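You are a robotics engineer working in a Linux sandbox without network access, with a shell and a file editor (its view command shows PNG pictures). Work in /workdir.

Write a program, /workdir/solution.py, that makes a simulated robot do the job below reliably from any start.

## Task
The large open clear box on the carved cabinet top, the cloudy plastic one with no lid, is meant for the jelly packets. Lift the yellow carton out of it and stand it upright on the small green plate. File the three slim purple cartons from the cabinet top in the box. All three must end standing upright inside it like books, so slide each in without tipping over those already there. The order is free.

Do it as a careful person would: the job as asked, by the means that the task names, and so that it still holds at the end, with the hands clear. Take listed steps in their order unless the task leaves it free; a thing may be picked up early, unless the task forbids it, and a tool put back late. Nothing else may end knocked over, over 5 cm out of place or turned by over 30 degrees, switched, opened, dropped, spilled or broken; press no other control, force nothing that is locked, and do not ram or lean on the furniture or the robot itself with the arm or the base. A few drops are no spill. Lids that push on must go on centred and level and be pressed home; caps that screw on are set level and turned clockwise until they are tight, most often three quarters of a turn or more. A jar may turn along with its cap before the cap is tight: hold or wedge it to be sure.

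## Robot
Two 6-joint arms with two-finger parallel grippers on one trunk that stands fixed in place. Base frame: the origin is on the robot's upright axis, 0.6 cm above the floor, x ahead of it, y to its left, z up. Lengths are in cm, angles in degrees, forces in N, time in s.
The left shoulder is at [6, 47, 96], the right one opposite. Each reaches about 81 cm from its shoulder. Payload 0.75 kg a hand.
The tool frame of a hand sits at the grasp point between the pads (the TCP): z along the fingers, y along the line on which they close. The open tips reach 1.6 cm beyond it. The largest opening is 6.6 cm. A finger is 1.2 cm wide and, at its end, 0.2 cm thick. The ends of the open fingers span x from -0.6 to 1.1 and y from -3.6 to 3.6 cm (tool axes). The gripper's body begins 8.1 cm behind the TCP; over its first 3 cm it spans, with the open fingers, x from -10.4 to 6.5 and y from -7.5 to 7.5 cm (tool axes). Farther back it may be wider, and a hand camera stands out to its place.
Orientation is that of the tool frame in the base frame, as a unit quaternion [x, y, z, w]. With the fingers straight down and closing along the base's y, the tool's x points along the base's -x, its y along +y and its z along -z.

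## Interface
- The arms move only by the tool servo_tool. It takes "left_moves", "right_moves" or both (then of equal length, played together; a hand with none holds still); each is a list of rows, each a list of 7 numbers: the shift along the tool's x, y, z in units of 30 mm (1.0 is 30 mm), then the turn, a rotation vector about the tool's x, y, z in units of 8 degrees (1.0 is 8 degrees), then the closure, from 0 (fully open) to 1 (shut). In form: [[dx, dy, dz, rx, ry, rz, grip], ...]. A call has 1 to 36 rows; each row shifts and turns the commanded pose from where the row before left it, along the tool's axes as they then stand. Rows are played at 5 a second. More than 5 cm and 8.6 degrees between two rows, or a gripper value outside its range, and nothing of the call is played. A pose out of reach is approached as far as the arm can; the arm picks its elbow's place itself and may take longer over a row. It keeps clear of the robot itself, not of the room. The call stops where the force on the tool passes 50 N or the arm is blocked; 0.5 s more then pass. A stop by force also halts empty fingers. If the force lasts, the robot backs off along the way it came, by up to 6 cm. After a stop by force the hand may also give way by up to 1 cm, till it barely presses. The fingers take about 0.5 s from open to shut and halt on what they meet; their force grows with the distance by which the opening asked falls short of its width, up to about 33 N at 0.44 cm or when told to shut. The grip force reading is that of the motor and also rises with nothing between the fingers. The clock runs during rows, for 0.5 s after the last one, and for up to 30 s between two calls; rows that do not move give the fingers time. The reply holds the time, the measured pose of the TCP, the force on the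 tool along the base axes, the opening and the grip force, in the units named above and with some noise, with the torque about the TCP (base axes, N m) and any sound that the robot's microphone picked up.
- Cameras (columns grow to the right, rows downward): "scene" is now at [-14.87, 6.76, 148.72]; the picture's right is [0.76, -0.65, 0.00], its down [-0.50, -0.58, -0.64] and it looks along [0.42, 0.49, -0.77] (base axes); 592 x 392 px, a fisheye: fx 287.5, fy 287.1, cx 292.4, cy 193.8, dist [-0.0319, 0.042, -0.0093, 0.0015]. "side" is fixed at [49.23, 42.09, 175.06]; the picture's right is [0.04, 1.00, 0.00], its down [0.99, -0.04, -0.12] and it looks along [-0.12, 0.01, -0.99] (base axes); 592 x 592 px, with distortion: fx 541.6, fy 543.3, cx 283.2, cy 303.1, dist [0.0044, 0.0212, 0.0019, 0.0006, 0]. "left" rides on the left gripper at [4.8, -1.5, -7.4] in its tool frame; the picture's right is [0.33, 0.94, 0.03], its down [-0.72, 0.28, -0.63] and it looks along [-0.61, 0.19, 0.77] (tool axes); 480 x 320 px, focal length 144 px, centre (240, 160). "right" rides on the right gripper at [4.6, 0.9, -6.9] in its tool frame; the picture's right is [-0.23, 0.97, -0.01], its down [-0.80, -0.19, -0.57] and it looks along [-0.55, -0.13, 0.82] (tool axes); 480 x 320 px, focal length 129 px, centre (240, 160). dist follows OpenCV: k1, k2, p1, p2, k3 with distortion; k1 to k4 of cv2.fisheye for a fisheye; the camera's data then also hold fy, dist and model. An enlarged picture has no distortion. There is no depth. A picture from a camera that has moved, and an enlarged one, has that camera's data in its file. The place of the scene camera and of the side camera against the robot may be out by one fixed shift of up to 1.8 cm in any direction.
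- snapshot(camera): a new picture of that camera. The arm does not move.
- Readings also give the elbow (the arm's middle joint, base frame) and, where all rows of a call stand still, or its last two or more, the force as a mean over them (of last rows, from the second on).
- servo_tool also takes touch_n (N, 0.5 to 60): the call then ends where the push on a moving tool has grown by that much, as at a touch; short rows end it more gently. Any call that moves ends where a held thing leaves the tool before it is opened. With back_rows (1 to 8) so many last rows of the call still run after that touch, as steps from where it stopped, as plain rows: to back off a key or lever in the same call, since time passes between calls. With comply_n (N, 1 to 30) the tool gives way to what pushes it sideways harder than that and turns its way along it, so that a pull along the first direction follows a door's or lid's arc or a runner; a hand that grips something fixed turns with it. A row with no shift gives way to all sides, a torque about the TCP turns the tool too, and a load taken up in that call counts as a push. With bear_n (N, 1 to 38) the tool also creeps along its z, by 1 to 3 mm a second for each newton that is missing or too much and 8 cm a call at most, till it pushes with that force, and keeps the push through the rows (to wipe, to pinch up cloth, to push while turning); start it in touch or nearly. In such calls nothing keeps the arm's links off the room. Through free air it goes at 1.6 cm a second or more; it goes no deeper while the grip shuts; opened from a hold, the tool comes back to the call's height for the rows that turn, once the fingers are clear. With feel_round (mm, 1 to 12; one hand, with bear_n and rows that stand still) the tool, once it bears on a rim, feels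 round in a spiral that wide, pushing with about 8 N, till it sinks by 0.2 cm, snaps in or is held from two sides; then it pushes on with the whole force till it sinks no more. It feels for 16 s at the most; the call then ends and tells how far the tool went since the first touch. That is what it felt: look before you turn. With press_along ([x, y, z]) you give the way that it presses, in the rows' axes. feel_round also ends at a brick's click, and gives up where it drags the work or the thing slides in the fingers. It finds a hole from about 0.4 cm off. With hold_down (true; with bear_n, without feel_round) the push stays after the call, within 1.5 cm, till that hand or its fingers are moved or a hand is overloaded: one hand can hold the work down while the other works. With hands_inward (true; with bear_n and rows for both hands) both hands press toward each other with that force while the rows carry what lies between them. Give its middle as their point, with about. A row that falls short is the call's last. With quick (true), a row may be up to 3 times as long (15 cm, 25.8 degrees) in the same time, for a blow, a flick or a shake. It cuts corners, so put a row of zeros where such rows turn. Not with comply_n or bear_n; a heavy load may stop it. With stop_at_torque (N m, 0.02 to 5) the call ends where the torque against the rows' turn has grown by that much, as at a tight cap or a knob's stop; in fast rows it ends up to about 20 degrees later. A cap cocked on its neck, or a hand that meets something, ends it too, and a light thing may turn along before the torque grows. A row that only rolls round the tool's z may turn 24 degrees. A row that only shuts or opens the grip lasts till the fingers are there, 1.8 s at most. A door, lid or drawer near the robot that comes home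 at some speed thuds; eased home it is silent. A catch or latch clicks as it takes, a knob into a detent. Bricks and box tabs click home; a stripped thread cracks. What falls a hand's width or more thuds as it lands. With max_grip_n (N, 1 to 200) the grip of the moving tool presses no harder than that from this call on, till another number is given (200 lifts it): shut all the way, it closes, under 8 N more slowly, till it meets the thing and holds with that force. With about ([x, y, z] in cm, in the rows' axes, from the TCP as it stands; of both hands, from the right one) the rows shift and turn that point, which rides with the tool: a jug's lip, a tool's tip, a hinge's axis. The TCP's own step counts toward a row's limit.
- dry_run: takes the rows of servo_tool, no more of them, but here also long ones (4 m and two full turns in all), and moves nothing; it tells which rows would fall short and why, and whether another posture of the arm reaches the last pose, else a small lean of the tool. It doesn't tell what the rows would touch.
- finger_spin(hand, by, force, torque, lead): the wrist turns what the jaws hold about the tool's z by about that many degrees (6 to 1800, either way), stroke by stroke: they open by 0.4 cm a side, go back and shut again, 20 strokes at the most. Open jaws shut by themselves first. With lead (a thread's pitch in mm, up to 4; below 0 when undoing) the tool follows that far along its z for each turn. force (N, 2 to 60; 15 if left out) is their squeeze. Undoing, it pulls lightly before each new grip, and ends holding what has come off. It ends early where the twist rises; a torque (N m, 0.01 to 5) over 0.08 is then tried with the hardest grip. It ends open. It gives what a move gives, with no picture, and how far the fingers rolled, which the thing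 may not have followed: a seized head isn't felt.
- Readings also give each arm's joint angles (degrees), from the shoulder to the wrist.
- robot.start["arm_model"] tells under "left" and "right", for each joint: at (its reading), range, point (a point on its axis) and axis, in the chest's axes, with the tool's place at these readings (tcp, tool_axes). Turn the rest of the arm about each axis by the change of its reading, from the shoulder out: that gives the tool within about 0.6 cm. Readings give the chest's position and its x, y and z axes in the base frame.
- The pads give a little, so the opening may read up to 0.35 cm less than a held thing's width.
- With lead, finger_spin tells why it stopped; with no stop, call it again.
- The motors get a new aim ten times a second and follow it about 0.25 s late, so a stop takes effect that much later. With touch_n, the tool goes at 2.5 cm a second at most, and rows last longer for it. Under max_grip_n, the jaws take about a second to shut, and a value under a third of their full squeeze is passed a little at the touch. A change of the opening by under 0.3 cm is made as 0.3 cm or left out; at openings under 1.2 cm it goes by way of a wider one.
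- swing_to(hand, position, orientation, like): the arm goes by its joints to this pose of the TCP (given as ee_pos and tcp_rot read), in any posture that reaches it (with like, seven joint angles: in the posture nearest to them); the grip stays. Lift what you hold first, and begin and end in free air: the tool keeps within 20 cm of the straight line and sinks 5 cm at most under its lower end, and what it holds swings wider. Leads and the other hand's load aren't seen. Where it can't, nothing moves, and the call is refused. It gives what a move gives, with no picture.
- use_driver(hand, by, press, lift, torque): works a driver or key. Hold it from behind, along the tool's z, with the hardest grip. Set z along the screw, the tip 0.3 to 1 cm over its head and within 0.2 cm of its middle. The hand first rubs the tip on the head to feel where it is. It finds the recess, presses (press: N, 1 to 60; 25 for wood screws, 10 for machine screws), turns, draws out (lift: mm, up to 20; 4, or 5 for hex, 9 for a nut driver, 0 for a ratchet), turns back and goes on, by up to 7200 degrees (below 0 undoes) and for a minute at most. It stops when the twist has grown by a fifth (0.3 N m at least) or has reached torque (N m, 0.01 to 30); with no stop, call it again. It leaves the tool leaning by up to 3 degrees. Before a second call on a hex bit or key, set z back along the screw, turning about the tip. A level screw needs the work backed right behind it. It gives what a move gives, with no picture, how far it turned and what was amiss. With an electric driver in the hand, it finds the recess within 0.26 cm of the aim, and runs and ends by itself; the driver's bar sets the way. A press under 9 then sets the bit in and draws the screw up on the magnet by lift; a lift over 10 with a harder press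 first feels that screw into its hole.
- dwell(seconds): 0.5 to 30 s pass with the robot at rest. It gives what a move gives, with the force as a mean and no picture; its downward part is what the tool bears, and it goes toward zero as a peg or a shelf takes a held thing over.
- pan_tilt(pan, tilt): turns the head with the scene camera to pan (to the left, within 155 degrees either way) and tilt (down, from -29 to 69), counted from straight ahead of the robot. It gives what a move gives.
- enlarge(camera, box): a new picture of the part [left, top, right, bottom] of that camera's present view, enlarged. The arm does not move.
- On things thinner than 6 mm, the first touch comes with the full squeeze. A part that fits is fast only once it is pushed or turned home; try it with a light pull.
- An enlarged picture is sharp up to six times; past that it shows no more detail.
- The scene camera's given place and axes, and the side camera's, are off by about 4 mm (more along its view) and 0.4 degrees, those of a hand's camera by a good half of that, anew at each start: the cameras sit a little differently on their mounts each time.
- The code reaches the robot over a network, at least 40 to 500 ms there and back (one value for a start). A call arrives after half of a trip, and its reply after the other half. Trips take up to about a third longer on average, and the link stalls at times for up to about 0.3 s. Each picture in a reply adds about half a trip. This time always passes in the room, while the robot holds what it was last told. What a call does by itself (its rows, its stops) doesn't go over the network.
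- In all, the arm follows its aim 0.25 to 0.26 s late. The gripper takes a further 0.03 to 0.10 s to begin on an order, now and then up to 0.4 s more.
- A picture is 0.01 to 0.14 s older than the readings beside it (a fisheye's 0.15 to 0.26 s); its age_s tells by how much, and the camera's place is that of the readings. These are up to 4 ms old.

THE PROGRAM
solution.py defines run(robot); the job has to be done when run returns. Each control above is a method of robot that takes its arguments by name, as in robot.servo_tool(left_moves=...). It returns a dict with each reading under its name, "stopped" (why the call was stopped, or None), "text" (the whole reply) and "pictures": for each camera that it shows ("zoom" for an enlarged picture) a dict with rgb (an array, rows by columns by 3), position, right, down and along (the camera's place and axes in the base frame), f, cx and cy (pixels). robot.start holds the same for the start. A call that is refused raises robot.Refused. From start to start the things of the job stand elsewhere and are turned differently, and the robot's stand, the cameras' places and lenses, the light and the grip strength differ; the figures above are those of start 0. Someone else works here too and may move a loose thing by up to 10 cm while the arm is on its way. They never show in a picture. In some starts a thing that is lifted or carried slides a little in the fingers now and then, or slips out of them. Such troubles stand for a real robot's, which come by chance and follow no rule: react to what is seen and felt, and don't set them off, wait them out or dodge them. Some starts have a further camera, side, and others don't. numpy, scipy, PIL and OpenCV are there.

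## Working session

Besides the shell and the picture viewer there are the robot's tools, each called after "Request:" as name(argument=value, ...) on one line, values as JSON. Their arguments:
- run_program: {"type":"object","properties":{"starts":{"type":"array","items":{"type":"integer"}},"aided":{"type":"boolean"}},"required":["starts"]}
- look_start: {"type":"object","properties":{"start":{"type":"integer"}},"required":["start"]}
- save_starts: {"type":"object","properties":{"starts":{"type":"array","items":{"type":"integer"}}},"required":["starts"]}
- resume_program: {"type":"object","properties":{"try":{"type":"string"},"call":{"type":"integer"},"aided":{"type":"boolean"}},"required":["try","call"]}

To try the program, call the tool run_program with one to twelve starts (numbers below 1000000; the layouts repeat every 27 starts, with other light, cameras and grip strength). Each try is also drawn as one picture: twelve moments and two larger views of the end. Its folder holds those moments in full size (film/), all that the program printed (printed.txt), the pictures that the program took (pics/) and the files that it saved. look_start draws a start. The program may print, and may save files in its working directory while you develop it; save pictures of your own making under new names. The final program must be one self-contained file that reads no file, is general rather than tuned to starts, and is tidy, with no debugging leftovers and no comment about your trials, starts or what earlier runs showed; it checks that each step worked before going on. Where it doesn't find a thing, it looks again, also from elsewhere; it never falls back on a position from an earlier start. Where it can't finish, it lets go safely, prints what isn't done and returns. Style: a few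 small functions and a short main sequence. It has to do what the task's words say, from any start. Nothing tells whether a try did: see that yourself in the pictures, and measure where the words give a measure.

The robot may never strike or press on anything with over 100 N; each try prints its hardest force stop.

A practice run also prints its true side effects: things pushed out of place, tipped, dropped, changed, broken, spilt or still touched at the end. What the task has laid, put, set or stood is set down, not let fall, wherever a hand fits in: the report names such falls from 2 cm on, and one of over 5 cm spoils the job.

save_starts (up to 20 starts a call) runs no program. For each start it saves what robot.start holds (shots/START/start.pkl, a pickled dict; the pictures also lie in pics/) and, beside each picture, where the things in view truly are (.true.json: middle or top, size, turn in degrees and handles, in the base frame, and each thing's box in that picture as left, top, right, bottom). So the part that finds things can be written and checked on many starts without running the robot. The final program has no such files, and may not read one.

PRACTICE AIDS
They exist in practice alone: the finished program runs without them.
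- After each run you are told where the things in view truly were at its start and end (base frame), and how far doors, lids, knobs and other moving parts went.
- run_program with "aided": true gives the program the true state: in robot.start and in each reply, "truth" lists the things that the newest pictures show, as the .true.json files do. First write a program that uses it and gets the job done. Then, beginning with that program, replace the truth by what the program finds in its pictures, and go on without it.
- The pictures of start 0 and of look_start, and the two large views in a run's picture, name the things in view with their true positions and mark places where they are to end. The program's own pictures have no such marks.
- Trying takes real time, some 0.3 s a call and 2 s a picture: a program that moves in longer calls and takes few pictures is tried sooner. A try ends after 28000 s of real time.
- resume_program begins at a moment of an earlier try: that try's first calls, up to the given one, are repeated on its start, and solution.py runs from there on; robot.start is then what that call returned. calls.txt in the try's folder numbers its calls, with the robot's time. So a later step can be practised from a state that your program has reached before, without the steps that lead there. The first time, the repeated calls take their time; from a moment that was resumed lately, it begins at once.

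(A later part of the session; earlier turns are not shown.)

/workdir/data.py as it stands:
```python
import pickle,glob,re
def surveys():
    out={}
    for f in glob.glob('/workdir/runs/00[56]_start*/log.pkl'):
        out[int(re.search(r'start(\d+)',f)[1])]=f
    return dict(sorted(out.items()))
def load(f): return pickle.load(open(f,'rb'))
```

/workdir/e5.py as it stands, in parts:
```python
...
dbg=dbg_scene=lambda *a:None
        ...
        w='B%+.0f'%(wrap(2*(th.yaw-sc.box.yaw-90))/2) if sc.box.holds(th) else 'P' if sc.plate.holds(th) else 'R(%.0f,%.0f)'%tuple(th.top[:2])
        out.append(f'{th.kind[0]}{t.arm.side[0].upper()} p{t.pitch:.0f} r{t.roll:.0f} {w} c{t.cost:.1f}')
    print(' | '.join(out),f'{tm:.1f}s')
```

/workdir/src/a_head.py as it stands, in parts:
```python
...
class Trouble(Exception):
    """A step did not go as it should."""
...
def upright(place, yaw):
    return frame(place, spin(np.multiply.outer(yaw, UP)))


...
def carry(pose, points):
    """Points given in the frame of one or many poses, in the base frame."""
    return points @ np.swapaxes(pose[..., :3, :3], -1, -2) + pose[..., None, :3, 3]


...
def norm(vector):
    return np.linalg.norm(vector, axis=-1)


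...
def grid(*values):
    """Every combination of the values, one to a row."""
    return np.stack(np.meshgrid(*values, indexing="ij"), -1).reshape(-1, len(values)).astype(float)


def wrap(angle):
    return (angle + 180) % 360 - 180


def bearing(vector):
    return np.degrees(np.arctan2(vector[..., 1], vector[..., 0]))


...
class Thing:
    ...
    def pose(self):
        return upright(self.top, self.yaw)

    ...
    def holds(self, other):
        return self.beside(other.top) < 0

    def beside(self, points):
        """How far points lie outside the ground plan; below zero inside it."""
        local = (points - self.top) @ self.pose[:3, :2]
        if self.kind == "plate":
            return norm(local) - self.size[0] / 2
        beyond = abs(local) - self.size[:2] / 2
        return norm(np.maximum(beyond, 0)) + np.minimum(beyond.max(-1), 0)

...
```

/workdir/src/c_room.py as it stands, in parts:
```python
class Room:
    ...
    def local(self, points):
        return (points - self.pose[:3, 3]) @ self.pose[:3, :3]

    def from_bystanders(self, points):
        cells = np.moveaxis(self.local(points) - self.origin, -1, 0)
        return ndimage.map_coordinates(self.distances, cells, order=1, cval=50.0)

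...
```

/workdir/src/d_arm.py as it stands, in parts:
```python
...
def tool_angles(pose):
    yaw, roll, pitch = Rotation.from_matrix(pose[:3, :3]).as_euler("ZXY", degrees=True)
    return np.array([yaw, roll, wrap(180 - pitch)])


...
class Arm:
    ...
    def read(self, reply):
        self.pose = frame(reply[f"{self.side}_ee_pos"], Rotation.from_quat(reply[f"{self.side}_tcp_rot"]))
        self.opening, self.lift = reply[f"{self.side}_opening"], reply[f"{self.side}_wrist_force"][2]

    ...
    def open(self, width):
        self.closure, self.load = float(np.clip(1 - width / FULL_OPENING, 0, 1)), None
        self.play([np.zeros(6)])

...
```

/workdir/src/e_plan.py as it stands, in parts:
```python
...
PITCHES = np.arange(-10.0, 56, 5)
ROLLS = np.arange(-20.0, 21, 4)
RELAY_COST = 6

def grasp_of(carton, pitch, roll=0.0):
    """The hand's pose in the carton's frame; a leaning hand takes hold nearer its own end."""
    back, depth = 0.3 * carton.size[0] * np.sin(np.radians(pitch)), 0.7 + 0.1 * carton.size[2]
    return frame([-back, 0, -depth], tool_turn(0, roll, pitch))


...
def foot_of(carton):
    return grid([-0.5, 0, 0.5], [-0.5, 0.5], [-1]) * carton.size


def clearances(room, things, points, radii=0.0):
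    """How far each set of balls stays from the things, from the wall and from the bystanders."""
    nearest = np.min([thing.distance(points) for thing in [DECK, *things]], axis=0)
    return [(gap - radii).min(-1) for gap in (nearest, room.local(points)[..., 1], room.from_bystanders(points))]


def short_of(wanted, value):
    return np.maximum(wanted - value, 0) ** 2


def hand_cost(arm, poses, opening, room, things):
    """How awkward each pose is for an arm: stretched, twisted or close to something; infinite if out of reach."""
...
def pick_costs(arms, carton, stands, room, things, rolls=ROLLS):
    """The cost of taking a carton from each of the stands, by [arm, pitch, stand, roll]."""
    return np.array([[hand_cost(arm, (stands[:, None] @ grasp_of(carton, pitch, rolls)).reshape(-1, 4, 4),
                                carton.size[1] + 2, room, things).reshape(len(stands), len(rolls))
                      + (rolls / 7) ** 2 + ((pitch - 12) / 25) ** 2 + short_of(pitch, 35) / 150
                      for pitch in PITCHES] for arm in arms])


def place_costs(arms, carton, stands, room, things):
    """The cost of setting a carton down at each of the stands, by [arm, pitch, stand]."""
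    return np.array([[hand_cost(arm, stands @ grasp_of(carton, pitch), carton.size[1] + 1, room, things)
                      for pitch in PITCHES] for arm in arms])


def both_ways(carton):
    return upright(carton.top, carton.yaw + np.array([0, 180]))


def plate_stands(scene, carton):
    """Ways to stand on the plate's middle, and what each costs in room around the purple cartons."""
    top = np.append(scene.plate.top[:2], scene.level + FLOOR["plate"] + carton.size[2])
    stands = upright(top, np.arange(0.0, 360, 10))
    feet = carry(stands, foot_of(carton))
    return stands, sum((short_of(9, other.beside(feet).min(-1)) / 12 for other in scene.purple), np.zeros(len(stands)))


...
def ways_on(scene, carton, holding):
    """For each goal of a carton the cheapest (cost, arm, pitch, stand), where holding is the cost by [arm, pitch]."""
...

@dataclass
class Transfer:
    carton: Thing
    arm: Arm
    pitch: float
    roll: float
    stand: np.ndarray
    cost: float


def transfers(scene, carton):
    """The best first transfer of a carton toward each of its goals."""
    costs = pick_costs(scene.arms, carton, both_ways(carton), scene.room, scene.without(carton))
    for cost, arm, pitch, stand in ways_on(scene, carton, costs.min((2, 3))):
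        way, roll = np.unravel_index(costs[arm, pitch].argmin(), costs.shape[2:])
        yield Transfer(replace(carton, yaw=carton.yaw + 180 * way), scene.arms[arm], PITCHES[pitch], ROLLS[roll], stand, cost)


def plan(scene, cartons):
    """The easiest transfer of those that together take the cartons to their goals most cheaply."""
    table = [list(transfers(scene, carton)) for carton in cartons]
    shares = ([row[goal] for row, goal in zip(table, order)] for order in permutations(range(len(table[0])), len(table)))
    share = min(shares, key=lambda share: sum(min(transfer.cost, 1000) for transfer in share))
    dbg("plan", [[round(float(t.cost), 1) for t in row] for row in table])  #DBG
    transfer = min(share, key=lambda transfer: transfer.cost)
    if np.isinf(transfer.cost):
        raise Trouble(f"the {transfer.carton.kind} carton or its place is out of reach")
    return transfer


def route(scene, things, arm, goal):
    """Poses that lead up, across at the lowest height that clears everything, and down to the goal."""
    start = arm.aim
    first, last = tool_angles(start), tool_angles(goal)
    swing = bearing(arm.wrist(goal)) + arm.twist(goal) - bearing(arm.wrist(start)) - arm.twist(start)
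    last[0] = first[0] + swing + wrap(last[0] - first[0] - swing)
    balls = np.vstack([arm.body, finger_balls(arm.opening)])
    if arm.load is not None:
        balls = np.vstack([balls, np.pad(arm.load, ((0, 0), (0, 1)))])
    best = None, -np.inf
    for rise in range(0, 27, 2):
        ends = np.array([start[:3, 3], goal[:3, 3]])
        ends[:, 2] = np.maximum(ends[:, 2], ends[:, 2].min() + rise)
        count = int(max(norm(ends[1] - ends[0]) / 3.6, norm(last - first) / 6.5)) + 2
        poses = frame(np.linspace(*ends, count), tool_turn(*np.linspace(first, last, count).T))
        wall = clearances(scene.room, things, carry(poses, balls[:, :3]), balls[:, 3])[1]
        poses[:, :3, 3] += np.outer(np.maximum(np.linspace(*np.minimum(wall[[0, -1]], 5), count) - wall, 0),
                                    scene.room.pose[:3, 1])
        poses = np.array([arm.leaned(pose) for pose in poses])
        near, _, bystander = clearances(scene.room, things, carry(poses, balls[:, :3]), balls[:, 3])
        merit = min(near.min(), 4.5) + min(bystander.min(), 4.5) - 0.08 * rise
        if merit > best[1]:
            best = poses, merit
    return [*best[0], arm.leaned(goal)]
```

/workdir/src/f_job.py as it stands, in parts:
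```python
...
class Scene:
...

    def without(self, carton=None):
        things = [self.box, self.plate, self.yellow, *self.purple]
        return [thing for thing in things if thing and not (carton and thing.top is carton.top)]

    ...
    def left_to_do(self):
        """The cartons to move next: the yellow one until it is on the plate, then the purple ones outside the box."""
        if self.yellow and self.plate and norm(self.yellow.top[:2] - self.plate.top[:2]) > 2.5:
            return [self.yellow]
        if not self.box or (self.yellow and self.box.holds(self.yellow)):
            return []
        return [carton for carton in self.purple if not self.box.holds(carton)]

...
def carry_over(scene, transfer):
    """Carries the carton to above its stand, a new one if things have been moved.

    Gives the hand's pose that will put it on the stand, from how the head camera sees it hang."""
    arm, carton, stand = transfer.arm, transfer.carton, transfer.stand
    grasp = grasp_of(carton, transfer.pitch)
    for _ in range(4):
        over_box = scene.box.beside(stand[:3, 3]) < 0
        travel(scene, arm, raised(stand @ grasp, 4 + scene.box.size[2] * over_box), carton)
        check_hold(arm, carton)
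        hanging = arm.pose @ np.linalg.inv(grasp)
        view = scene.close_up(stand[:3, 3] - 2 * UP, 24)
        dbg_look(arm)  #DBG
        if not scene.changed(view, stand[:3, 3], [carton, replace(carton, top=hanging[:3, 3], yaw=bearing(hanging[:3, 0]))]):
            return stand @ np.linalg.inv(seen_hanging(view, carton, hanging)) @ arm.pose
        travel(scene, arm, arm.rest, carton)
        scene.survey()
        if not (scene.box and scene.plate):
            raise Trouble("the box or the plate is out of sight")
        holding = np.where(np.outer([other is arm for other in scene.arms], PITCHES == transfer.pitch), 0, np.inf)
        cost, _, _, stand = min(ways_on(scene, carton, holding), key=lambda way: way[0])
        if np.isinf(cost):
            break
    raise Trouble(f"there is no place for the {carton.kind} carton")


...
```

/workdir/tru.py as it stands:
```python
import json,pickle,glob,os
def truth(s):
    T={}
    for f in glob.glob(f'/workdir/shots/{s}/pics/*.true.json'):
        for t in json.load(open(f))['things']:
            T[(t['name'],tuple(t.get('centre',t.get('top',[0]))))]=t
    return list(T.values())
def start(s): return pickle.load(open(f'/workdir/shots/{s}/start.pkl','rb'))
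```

View /workdir/tmp/m.png

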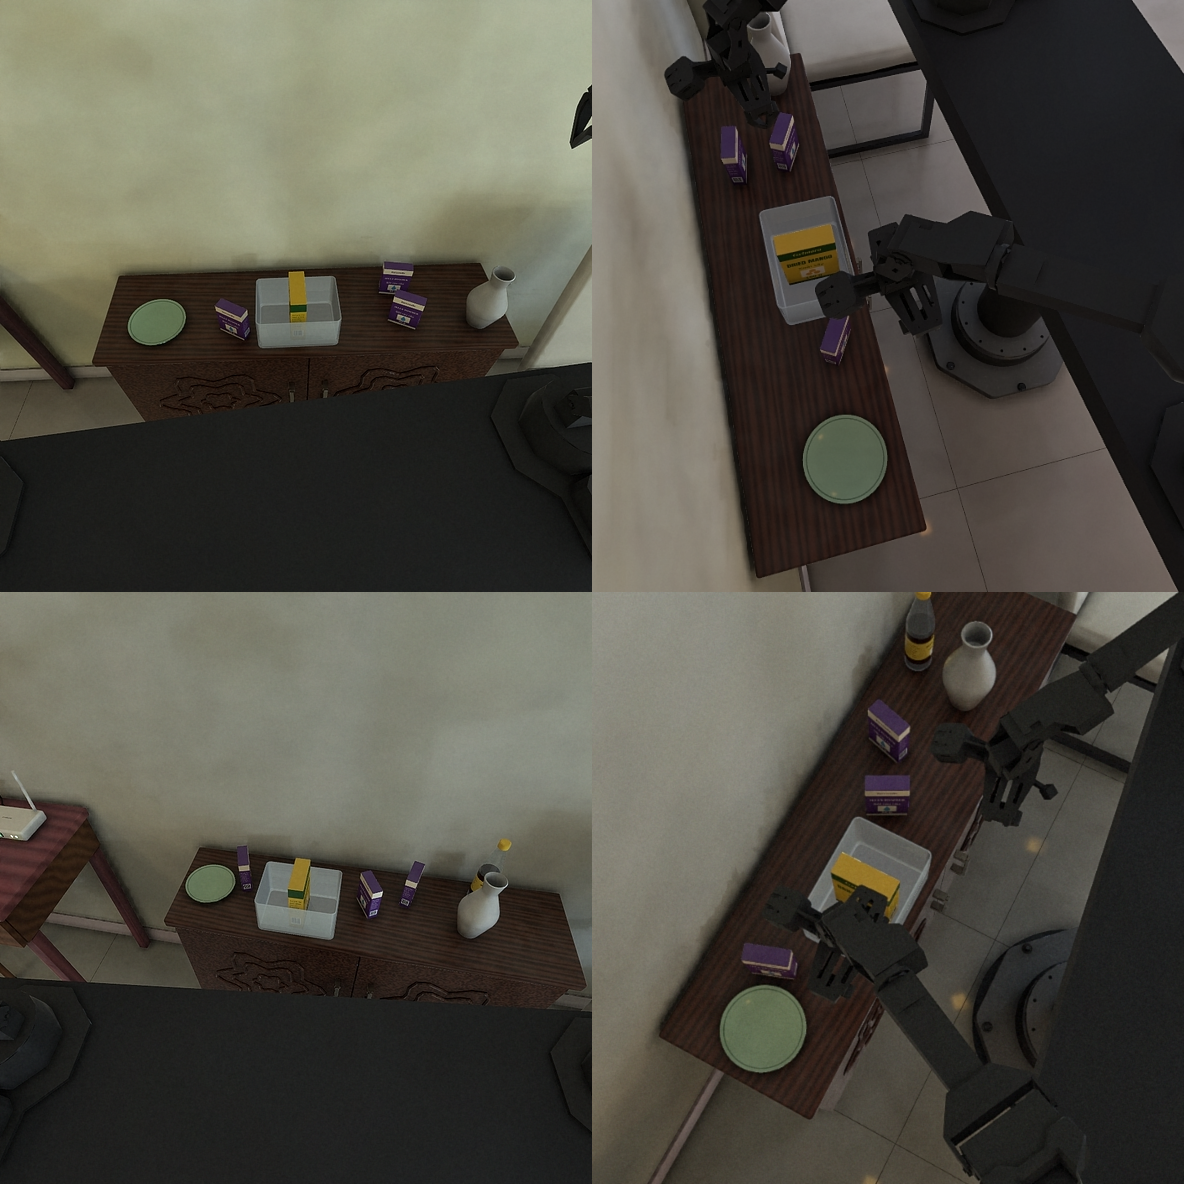

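```bash
cd /workdir && python3 - <<'E'
import re
s=open('src/e_plan.py').read()
a=s.index('def plate_stands'); b=s.index('def route(')
new='''@dataclass
class Goal:
    """A place for a carton: the ways to stand there, what each costs in room and neatness, and what stands there now."""
    stands: np.ndarray
    costs: np.ndarray
    occupant: Thing = None


@dataclass
class Transfer:
    carton: Thing
    arm: Arm
    pitch: float
    roll: float
    stand: np.ndarray
    cost: float
    goal: Goal


def on_plate(scene, carton):
    top = np.append(scene.plate.top[:2], scene.level + FLOOR["plate"] + carton.size[2])
    stands = upright(top, np.arange(0.0, 360, 10))
    feet = carry(stands, foot_of(carton))
    return Goal(stands, sum((short_of(9, other.beside(feet).min(-1)) / 12 for other in scene.purple), np.zeros(len(stands))))


def in_box(scene, carton):
    """The three places of the row, across the box and evenly between its ends and the cartons already there."""
    box = scene.box
    filed = sorted(filter(box.holds, scene.purple), key=lambda other: other.top @ box.pose[:3, 0])
    places = [(other.top - box.top) @ box.pose[:3, 0] for other in filed]
    end = box.size[0] / 2 + carton.size[1] / 2
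    taken = min(combinations((1, 2, 3), len(filed)), key=lambda slots: norm((np.array(slots) - 2) * end / 2 - places))
    shift, skew, way = grid([-1.4, -0.7, 0, 0.7, 1.4], np.arange(-12, 13, 4), [90, 270]).T
    height = scene.level + FLOOR["box"] + carton.size[2] - box.top[2]
    for slot in (1, 2, 3):
        along, occupant = np.interp(slot, [0, *taken, 4], [-end, *places, end]), dict(zip(taken, filed)).get(slot)
        stands = box.pose @ upright(np.column_stack(np.broadcast_arrays(along, shift, height)), way + skew)
        gap = clearances(scene.room, scene.without(carton, occupant), carry(stands, foot_of(carton)))[0]
        yield Goal(stands, (skew / 4) ** 2 + (shift / 1.6) ** 2 + 4 * short_of(1.6, gap), occupant)


def stopovers(scene, carton):
    """Ways to stand for a while, each followed by its reverse: on the open top, or for the yellow carton in the box."""
    room, (first, last, front) = scene.room, scene.room.sure
    x, y, yaw, way = grid(np.arange(first + 4, last - 4, 2.0), np.arange(front - 4, 6, -1.5),
                          np.arange(0, 180, 15), [0, 180]).T
    stands = room.pose @ upright(np.column_stack(np.broadcast_arrays(x, y, carton.size[2])), yaw + way)
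    feet = carry(stands, foot_of(carton))
    gaps = [room.from_bystanders(feet + UP), room.local(feet)[..., 1]]
    for thing in [DECK, *scene.without(carton)]:
        inside = thing.kind == "box" and carton.kind == "yellow" and thing.beside(stands[:, :3, 3]) < 0
        stands[:, 2, 3] += inside * FLOOR["box"]
        gaps.append((thing.beside(feet).T * np.where(inside, -1, 1)).T)
    gap = np.min(gaps, axis=(0, 2))
    free = (gap > 1.8) & (room.local(feet)[..., 1].max(1) < front - 1) & (norm(stands[:, :3, 3] - carton.top) < 60)
    return Goal(stands[free], short_of(4.5, gap[free]) / 3)


def via_stopover(scene, carton, finishes):
    """The stopovers' stands, and for each finish the cost by [arm, pitch, stand] of setting down and going on."""
    stops, others = stopovers(scene, carton), scene.without(carton)
    down = place_costs(scene.arms, carton, stops, scene.room, others)
    up = pick_costs(scene.arms, carton, stops.stands, scene.room, others, np.zeros(1))[..., 0]
    onward = [(up + finish[..., None]).min((0, 1)).reshape(-1, 2).min(1).repeat(2) for finish in finishes]
    return stops.stands, [down + cost for cost in onward]


def transfers(scene, carton, picks=None):
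    """The best first transfer of a carton toward each of its goals."""
    if picks is None:
        picks = pick_costs(scene.arms, carton, both_ways(carton), scene.room, scene.without(carton))

    def cheapest(goal, stands, costs):
        total = costs + picks.min((2, 3))[..., None]
        arm, pitch, stand = np.unravel_index(total.argmin(), total.shape)
        way, roll = np.unravel_index(picks[arm, pitch].argmin(), picks.shape[2:])
        return Transfer(replace(carton, yaw=carton.yaw + 180 * way), scene.arms[arm], PITCHES[pitch], ROLLS[roll],
                        stands[stand], 0 if goal.occupant is carton else total.min(), goal)

    goals = [on_plate(scene, carton)] if carton.kind == "yellow" else list(in_box(scene, carton))
    direct = [place_costs(scene.arms, carton, goal, scene.room, scene.without(carton, goal.occupant)) for goal in goals]
    best = [cheapest(goal, goal.stands, costs) for goal, costs in zip(goals, direct)]
    if max(transfer.cost for transfer in best) > picks.min() + 2 * TRANSFER_COST:
        stands, relayed = via_stopover(scene, carton, [costs.min(2) for costs in direct])
        if len(stands):
            best = [min(transfer, cheapest(transfer.goal, stands, costs), key=lambda way: way.cost)
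                    for transfer, costs in zip(best, relayed)]
    return best


def plan(scene, cartons):
    """The easiest transfer to a free place, of those that together take the cartons to their goals most cheaply."""
    table = [transfers(scene, carton) for carton in cartons]
    shares = ([row[goal] for row, goal in zip(table, order)] for order in permutations(range(len(table[0])), len(table)))
    dbg("plan", [[round(float(t.cost), 1) for t in row] for row in table])  #DBG
    return easiest(min(shares, key=lambda share: sum(min(transfer.cost, 1000) for transfer in share)))


def easiest(options):
    able = [transfer for transfer in options if np.isfinite(transfer.cost) and not transfer.goal.occupant]
    if not able:
        raise Trouble(f"the {options[0].carton.kind} carton or its place is out of reach")
    return min(able, key=lambda transfer: transfer.cost)


'''
s=s[:a]+new+s[b:]
s=s.replace('RELAY_COST = 6','TRANSFER_COST = 6')
s=s.replace('''def place_costs(arms, carton, stands, room, things):
    """The cost of setting a carton down at each of the stands, by [arm, pitch, stand]."""
    return np.array([[hand_cost(arm, stands @ grasp_of(carton, pitch), carton.size[1] + 1, room, things)
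                      for pitch in PITCHES] for arm in arms])''','''def place_costs(arms, carton, goal, room, things):
    """The cost of bringing a carton to each of a goal's stands, by [arm, pitch, stand]."""
    return np.array([[hand_cost(arm, goal.stands @ grasp_of(carton, pitch), carton.size[1] + 1, room, things)
                      for pitch in PITCHES] for arm in arms]) + goal.costs + TRANSFER_COST''')
open('src/e_plan.py','w').write(s)
s=open('src/f_job.py').read()
s=s.replace('''    def without(self, carton=None):
        things = [self.box, self.plate, self.yellow, *self.purple]
        return [thing for thing in things if thing and not (carton and thing.top is carton.top)]''','''    def without(self, *cartons):
        things = filter(None, [self.box, self.plate, self.yellow, *self.purple])
        return [thing for thing in things if not any(carton and carton.top is thing.top for carton in cartons)]''')
s=s.replace('''        """The cartons to move next: the yellow one until it is on the plate, then the purple ones outside the box."""''','''        """The cartons to see to next: the yellow one until it is on the plate, then the purple ones."""''')
s=s.replace('''        if not self.box or (self.yellow and self.box.holds(self.yellow)):
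            return []
        return [carton for carton in self.purple if not self.box.holds(carton)]''','''        if not self.box or (self.yellow and self.box.holds(self.yellow)) or all(map(self.box.holds, self.purple)):
            return []
        return self.purple''')
s=s.replace('''        holding = np.where(np.outer([other is arm for other in scene.arms], PITCHES == transfer.pitch), 0, np.inf)
        cost, _, _, stand = min(ways_on(scene, carton, holding), key=lambda way: way[0])
        if np.isinf(cost):
            break
''','''        holding = np.where(np.outer([other is arm for other in scene.arms], PITCHES == transfer.pitch), 0, np.inf)
        stand = easiest(transfers(scene, carton, holding[..., None, None])).stand
''')
open('src/f_job.py','w').write(s)
E
sed -i "s/c{t.cost:.1f}/c{t.cost-6:.1f}/" e5.py; time python3 e5.py 7 26 13 25 22 20 12
```

```text
7 [] q1.83 1.86 2.00 2.7s | yL p15 r0 P c0.5 | pL p20 r4 B+0 c0.9 | pR p35 r0 B+4 c5.4 | pL p15 r-12 B+0 c6.6 | pR p35 r0 B+4 c5.5 0.9s
12 [] q1.83 1.76 2.00 2.9s | yR p30 r0 R(50,2) c8.3 | yL p25 r0 P c0.4 | pR p15 r0 B+0 c0.1 | pR p5 r0 B+0 c0.2 | pR p0 r0 B+0 c0.6 0.3s
13 [] q1.91 1.81 2.00 2.8s | yL p10 r0 P c0.1 | pL p0 r-4 B+0 c0.6 | pR p45 r0 B+0 c4.7 | pL p50 r0 B+0 c17.0 0.8s
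20 [] q1.67 1.58 1.94 3.2s | yL p10 r0 P c0.1 | pL p0 r0 B+0 c0.4 | pR p10 r0 B+0 c0.9 | pL p15 r-4 B+0 c2.1 | pR p10 r0 B+0 c0.3 1.2s
22 [] q1.79 1.70 2.00 2.7s | yL p25 r0 P c0.3 | pL p10 r-4 B-0 c0.9 | pR p15 r-4 R(47,-1) c8.4 | pL p30 r0 B-0 c0.6 | pR p10 r0 R(48,-5) c12.5 | pL p45 r0 B-4 c5.8 2.4s
25 [] q1.40 1.79 2.00 2.3s | yL p50 r-16 P c10.5 | pR p20 r0 B+0 c0.2 | pR p5 r0 B+0 c0.3 | pL p40 r-8 B+0 c6.5 0.8s
26 [] q1.78 1.85 2.00 2.7s | yR p15 r0 B-60 c11.0 | yL p45 r0 P c3.3 | pR p10 r0 B+0 c0.2 | pR p15 r0 B+0 c0.5 | the purple carton or its place is out of reach 0.7s
real	1m3.519s
user	1m6.225s
sys	0m0.373s
```

```bash
cd /workdir && python3 - <<'E'
s=open('src/e_plan.py').read()
s=s.replace("others, np.zeros(1))[..., 0]","others, ROLLS[1::2]).min(-1)")
open('src/e_plan.py','w').write(s)
E
cat > src/z_dbg.py <<'E'


# ================= debugging =================
import pickle, time, traceback
np.set_printoptions(precision=2, suppress=True, linewidth=250)
LOG, STATE = [], {"truth": None, "n": 0, "t": 0}


def dbg(*a):
    print(*[round(float(x), 2) if isinstance(x, (float, np.floating)) else x for x in a])


NAMES = {"purple": "jelly", "yellow": "dried mango", "box": "food box", "plate": "small plate"}


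def true_of(kind, top):
    c = [t for t in STATE["truth"] or [] if t["name"].startswith(NAMES[kind]) and len(t["size"]) == 3]
    if c:
        t = min(c, key=lambda t: norm(np.array(t["centre"]) + [0, 0, t["size"][2] / 2] - top))
        return np.array(t["centre"]) + [0, 0, t["size"][2] / 2], t["yaw"], t.get("tilt"), np.array(t["size"])


def dbg_scene(scene):
    out = []
    for th in scene.without():
        t = true_of(th.kind, th.top)
        out.append(f"{th.kind[:3]} {th.top.round(1)} {th.yaw:.0f} q{getattr(th, 'quality', 0):.2f}" + (f" E{(th.top - t[0]).round(1)} {wrap(2 * (th.yaw - t[1])) / 2:.0f}" if t else ""))
    print("SCENE", f"#{STATE['n']}", " | ".join(out))
    LOG.append(("scene", STATE["n"], dict(things=[(t.kind, t.top, t.yaw, t.size) for t in scene.without()], shift=scene.shift, level=scene.level, sizes=scene.sizes), None))


def dbg_sight(th, offset):
    t = true_of(th.kind, th.top)
    dbg("  SIGHT", f"#{STATE['n']}", th.top, th.yaw, "off", offset, *(("E", th.top - t[0], wrap(2 * (th.yaw - t[1])) / 2, "size", t[3]) if t else ()))


def dbg_look(arm):
    if STATE["truth"] is None:
        return
    arm.robot.snapshot(camera=arm.side)
    c = [t for t in STATE["truth"] if t["name"][:5] in ("jelly", "dried")]
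    if c:
        t = min(c, key=lambda t: norm(np.array(t["centre"]) - arm.pose[:3, 3]))
        yaw = tool_angles(arm.pose)[0]
        rel = (np.array(t["centre"]) + [0, 0, t["size"][2] / 2] - arm.pose[:3, 3]) @ upright([0, 0, 0], yaw)[:3, :3]
        dbg("  LOOK", f"#{STATE['n']}", "carton", t["centre"], "rel", rel, "yaw", wrap(2 * (t["yaw"] - yaw)) / 2, "tilt", t.get("tilt"), "foot", t["foot_top_z"], "hand", tool_angles(arm.pose))


def dbg_hang(expected, fitted, carton):
    t = true_of(carton.kind, fitted[:3, 3])
    if t:
        mid = np.array([[0, 0, -carton.size[2] / 2]])
        c = t[0] - [0, 0, t[3][2] / 2]
        dbg("  HANG", f"#{STATE['n']}", "expE", carry(expected, mid)[0] - c, wrap(2 * (bearing(expected[:3, 0]) - t[1])) / 2, "fitE", carry(fitted, mid)[0] - c,
            wrap(2 * (bearing(fitted[:3, 0]) - t[1])) / 2, "tilt fit", np.degrees(np.arccos(fitted[2, 2])), "true", t[2])


class Spy:
    def __init__(self, robot):
        self._robot, self.start, self.Refused = robot, robot.start, robot.Refused
        STATE["truth"] = robot.start.get("truth")

    def __getattr__(self, name):
        def call(**k):
            r = getattr(self._robot, name)(**k)
            STATE["n"] += 1
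            if r.get("pictures"):
                STATE["truth"] = r.get("truth")
                for cam, p in r["pictures"].items():
                    p = dict(p)
                    p["rgb"] = cv2.imencode(".png", np.asarray(p["rgb"]))[1]
                    LOG.append((cam, STATE["n"], p, r.get("truth")))
            else:
                LOG.append((name, STATE["n"], {a: b for a, b in r.items() if a not in ("truth",)}, None))
            return r
        return call


_run = run


def run(robot):
    t0 = time.process_time()
    try:
        _run(Spy(robot))
    except Exception:
        print("CRASH", traceback.format_exc())
    print("cpu", round(time.process_time() - t0))
    pickle.dump(LOG, open("log.pkl", "wb"))
E
cat > build.py <<'E'
import sys,re
parts=['a_head','b_see','c_room','d_arm','e_plan','f_job']
s=''.join(open(f'src/{n}.py').read() for n in parts)
if 'final' in sys.argv:
    s=''.join(l for l in s.splitlines(True) if not l.rstrip().endswith('#DBG'))
else:
    s+=open('src/z_dbg.py').read()
compile(s,'solution.py','exec')
open('solution.py','w').write(s)
print(len(s.splitlines()),'lines')
E
python3 - <<'E'
s=open('/workdir/src/z_dbg.py').read()
s=s.replace('''def dbg(*a):
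    print(*[round(float(x), 2) if isinstance(x, (float, np.floating)) else x for x in a])
''','''OUT = open("dbg.txt", "w", buffering=1)
_print = print


def print(*a):
    _print(*a)
    _print(*a, file=OUT)


def dbg(*a):
    _print(*[round(float(x), 2) if isinstance(x, (float, np.floating)) else x for x in a], file=OUT)
''').replace('''    print("SCENE"''','''    dbg("SCENE"''').replace('''    print("cpu"''','''    dbg("cpu"''')
open('/workdir/src/z_dbg.py','w').write(s)
E
python3 build.py; time python3 e5.py 26
```

```text
1101 lines
26 [] q1.78 1.85 2.00 2.9s | yR p15 r0 B-60 c11.0 | yL p45 r0 P c3.3 | pR p10 r0 B+0 c0.2 | pR p15 r0 B+0 c0.5 | the purple carton or its place is out of reach 1.8s
real	0m12.719s
user	0m12.836s
sys	0m0.246s
```

Request:
run_program(starts=[4], aided=true)

```text
start 4: the program ran to its end; ended at 182 s after 122 calls; force stops 0; side effects: none; picture: runs/007_start4/film.png
truly, at the start (base frame, cm): dried mango box middle [39.5, -5.2, 66.9], turned 177.0 degrees; small plate middle [41.1, 21.8, 60.1], turned 1.0 degrees; jelly powder box middle [41.9, 10.4, 64.2], turned 8.0 degrees; jelly powder box middle [39.6, -30.4, 64.2], turned 88.0 degrees; jelly powder box middle [41.4, -22.1, 64.2], turned -33.0 degrees; food box middle [39.5, -5.2, 64.5], turned -93.0 degrees; fish sauce bottle middle [46.8, -52.0, 71.3], turned -135.0 degrees; vase middle [33.8, -55.4, 68.3], turned 143.0 degrees
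truly, at the end (base frame, cm): dried mango box middle [41.0, 21.5, 67.5], turned -168.0 degrees; small plate middle [41.0, 21.7, 60.1], turned 0.0 degrees; jelly powder box middle [38.8, 0.0, 64.6], turned -4.0 degrees; jelly powder box middle [39.7, -5.5, 64.6], turned -2.0 degrees; jelly powder box middle [39.4, -11.4, 64.6], turned -2.0 degrees
truly, parts that move: carved cabinet left door turns from 0 (shut) to 100 (open) degrees: 0 at the start, 0 to 0 on the way, 0 at the end; carved cabinet right door turns from 0 (shut) to 100 (open) degrees: 0 at the start, 0 to 0 on the way, 0 at the end
missing [] left 0
```

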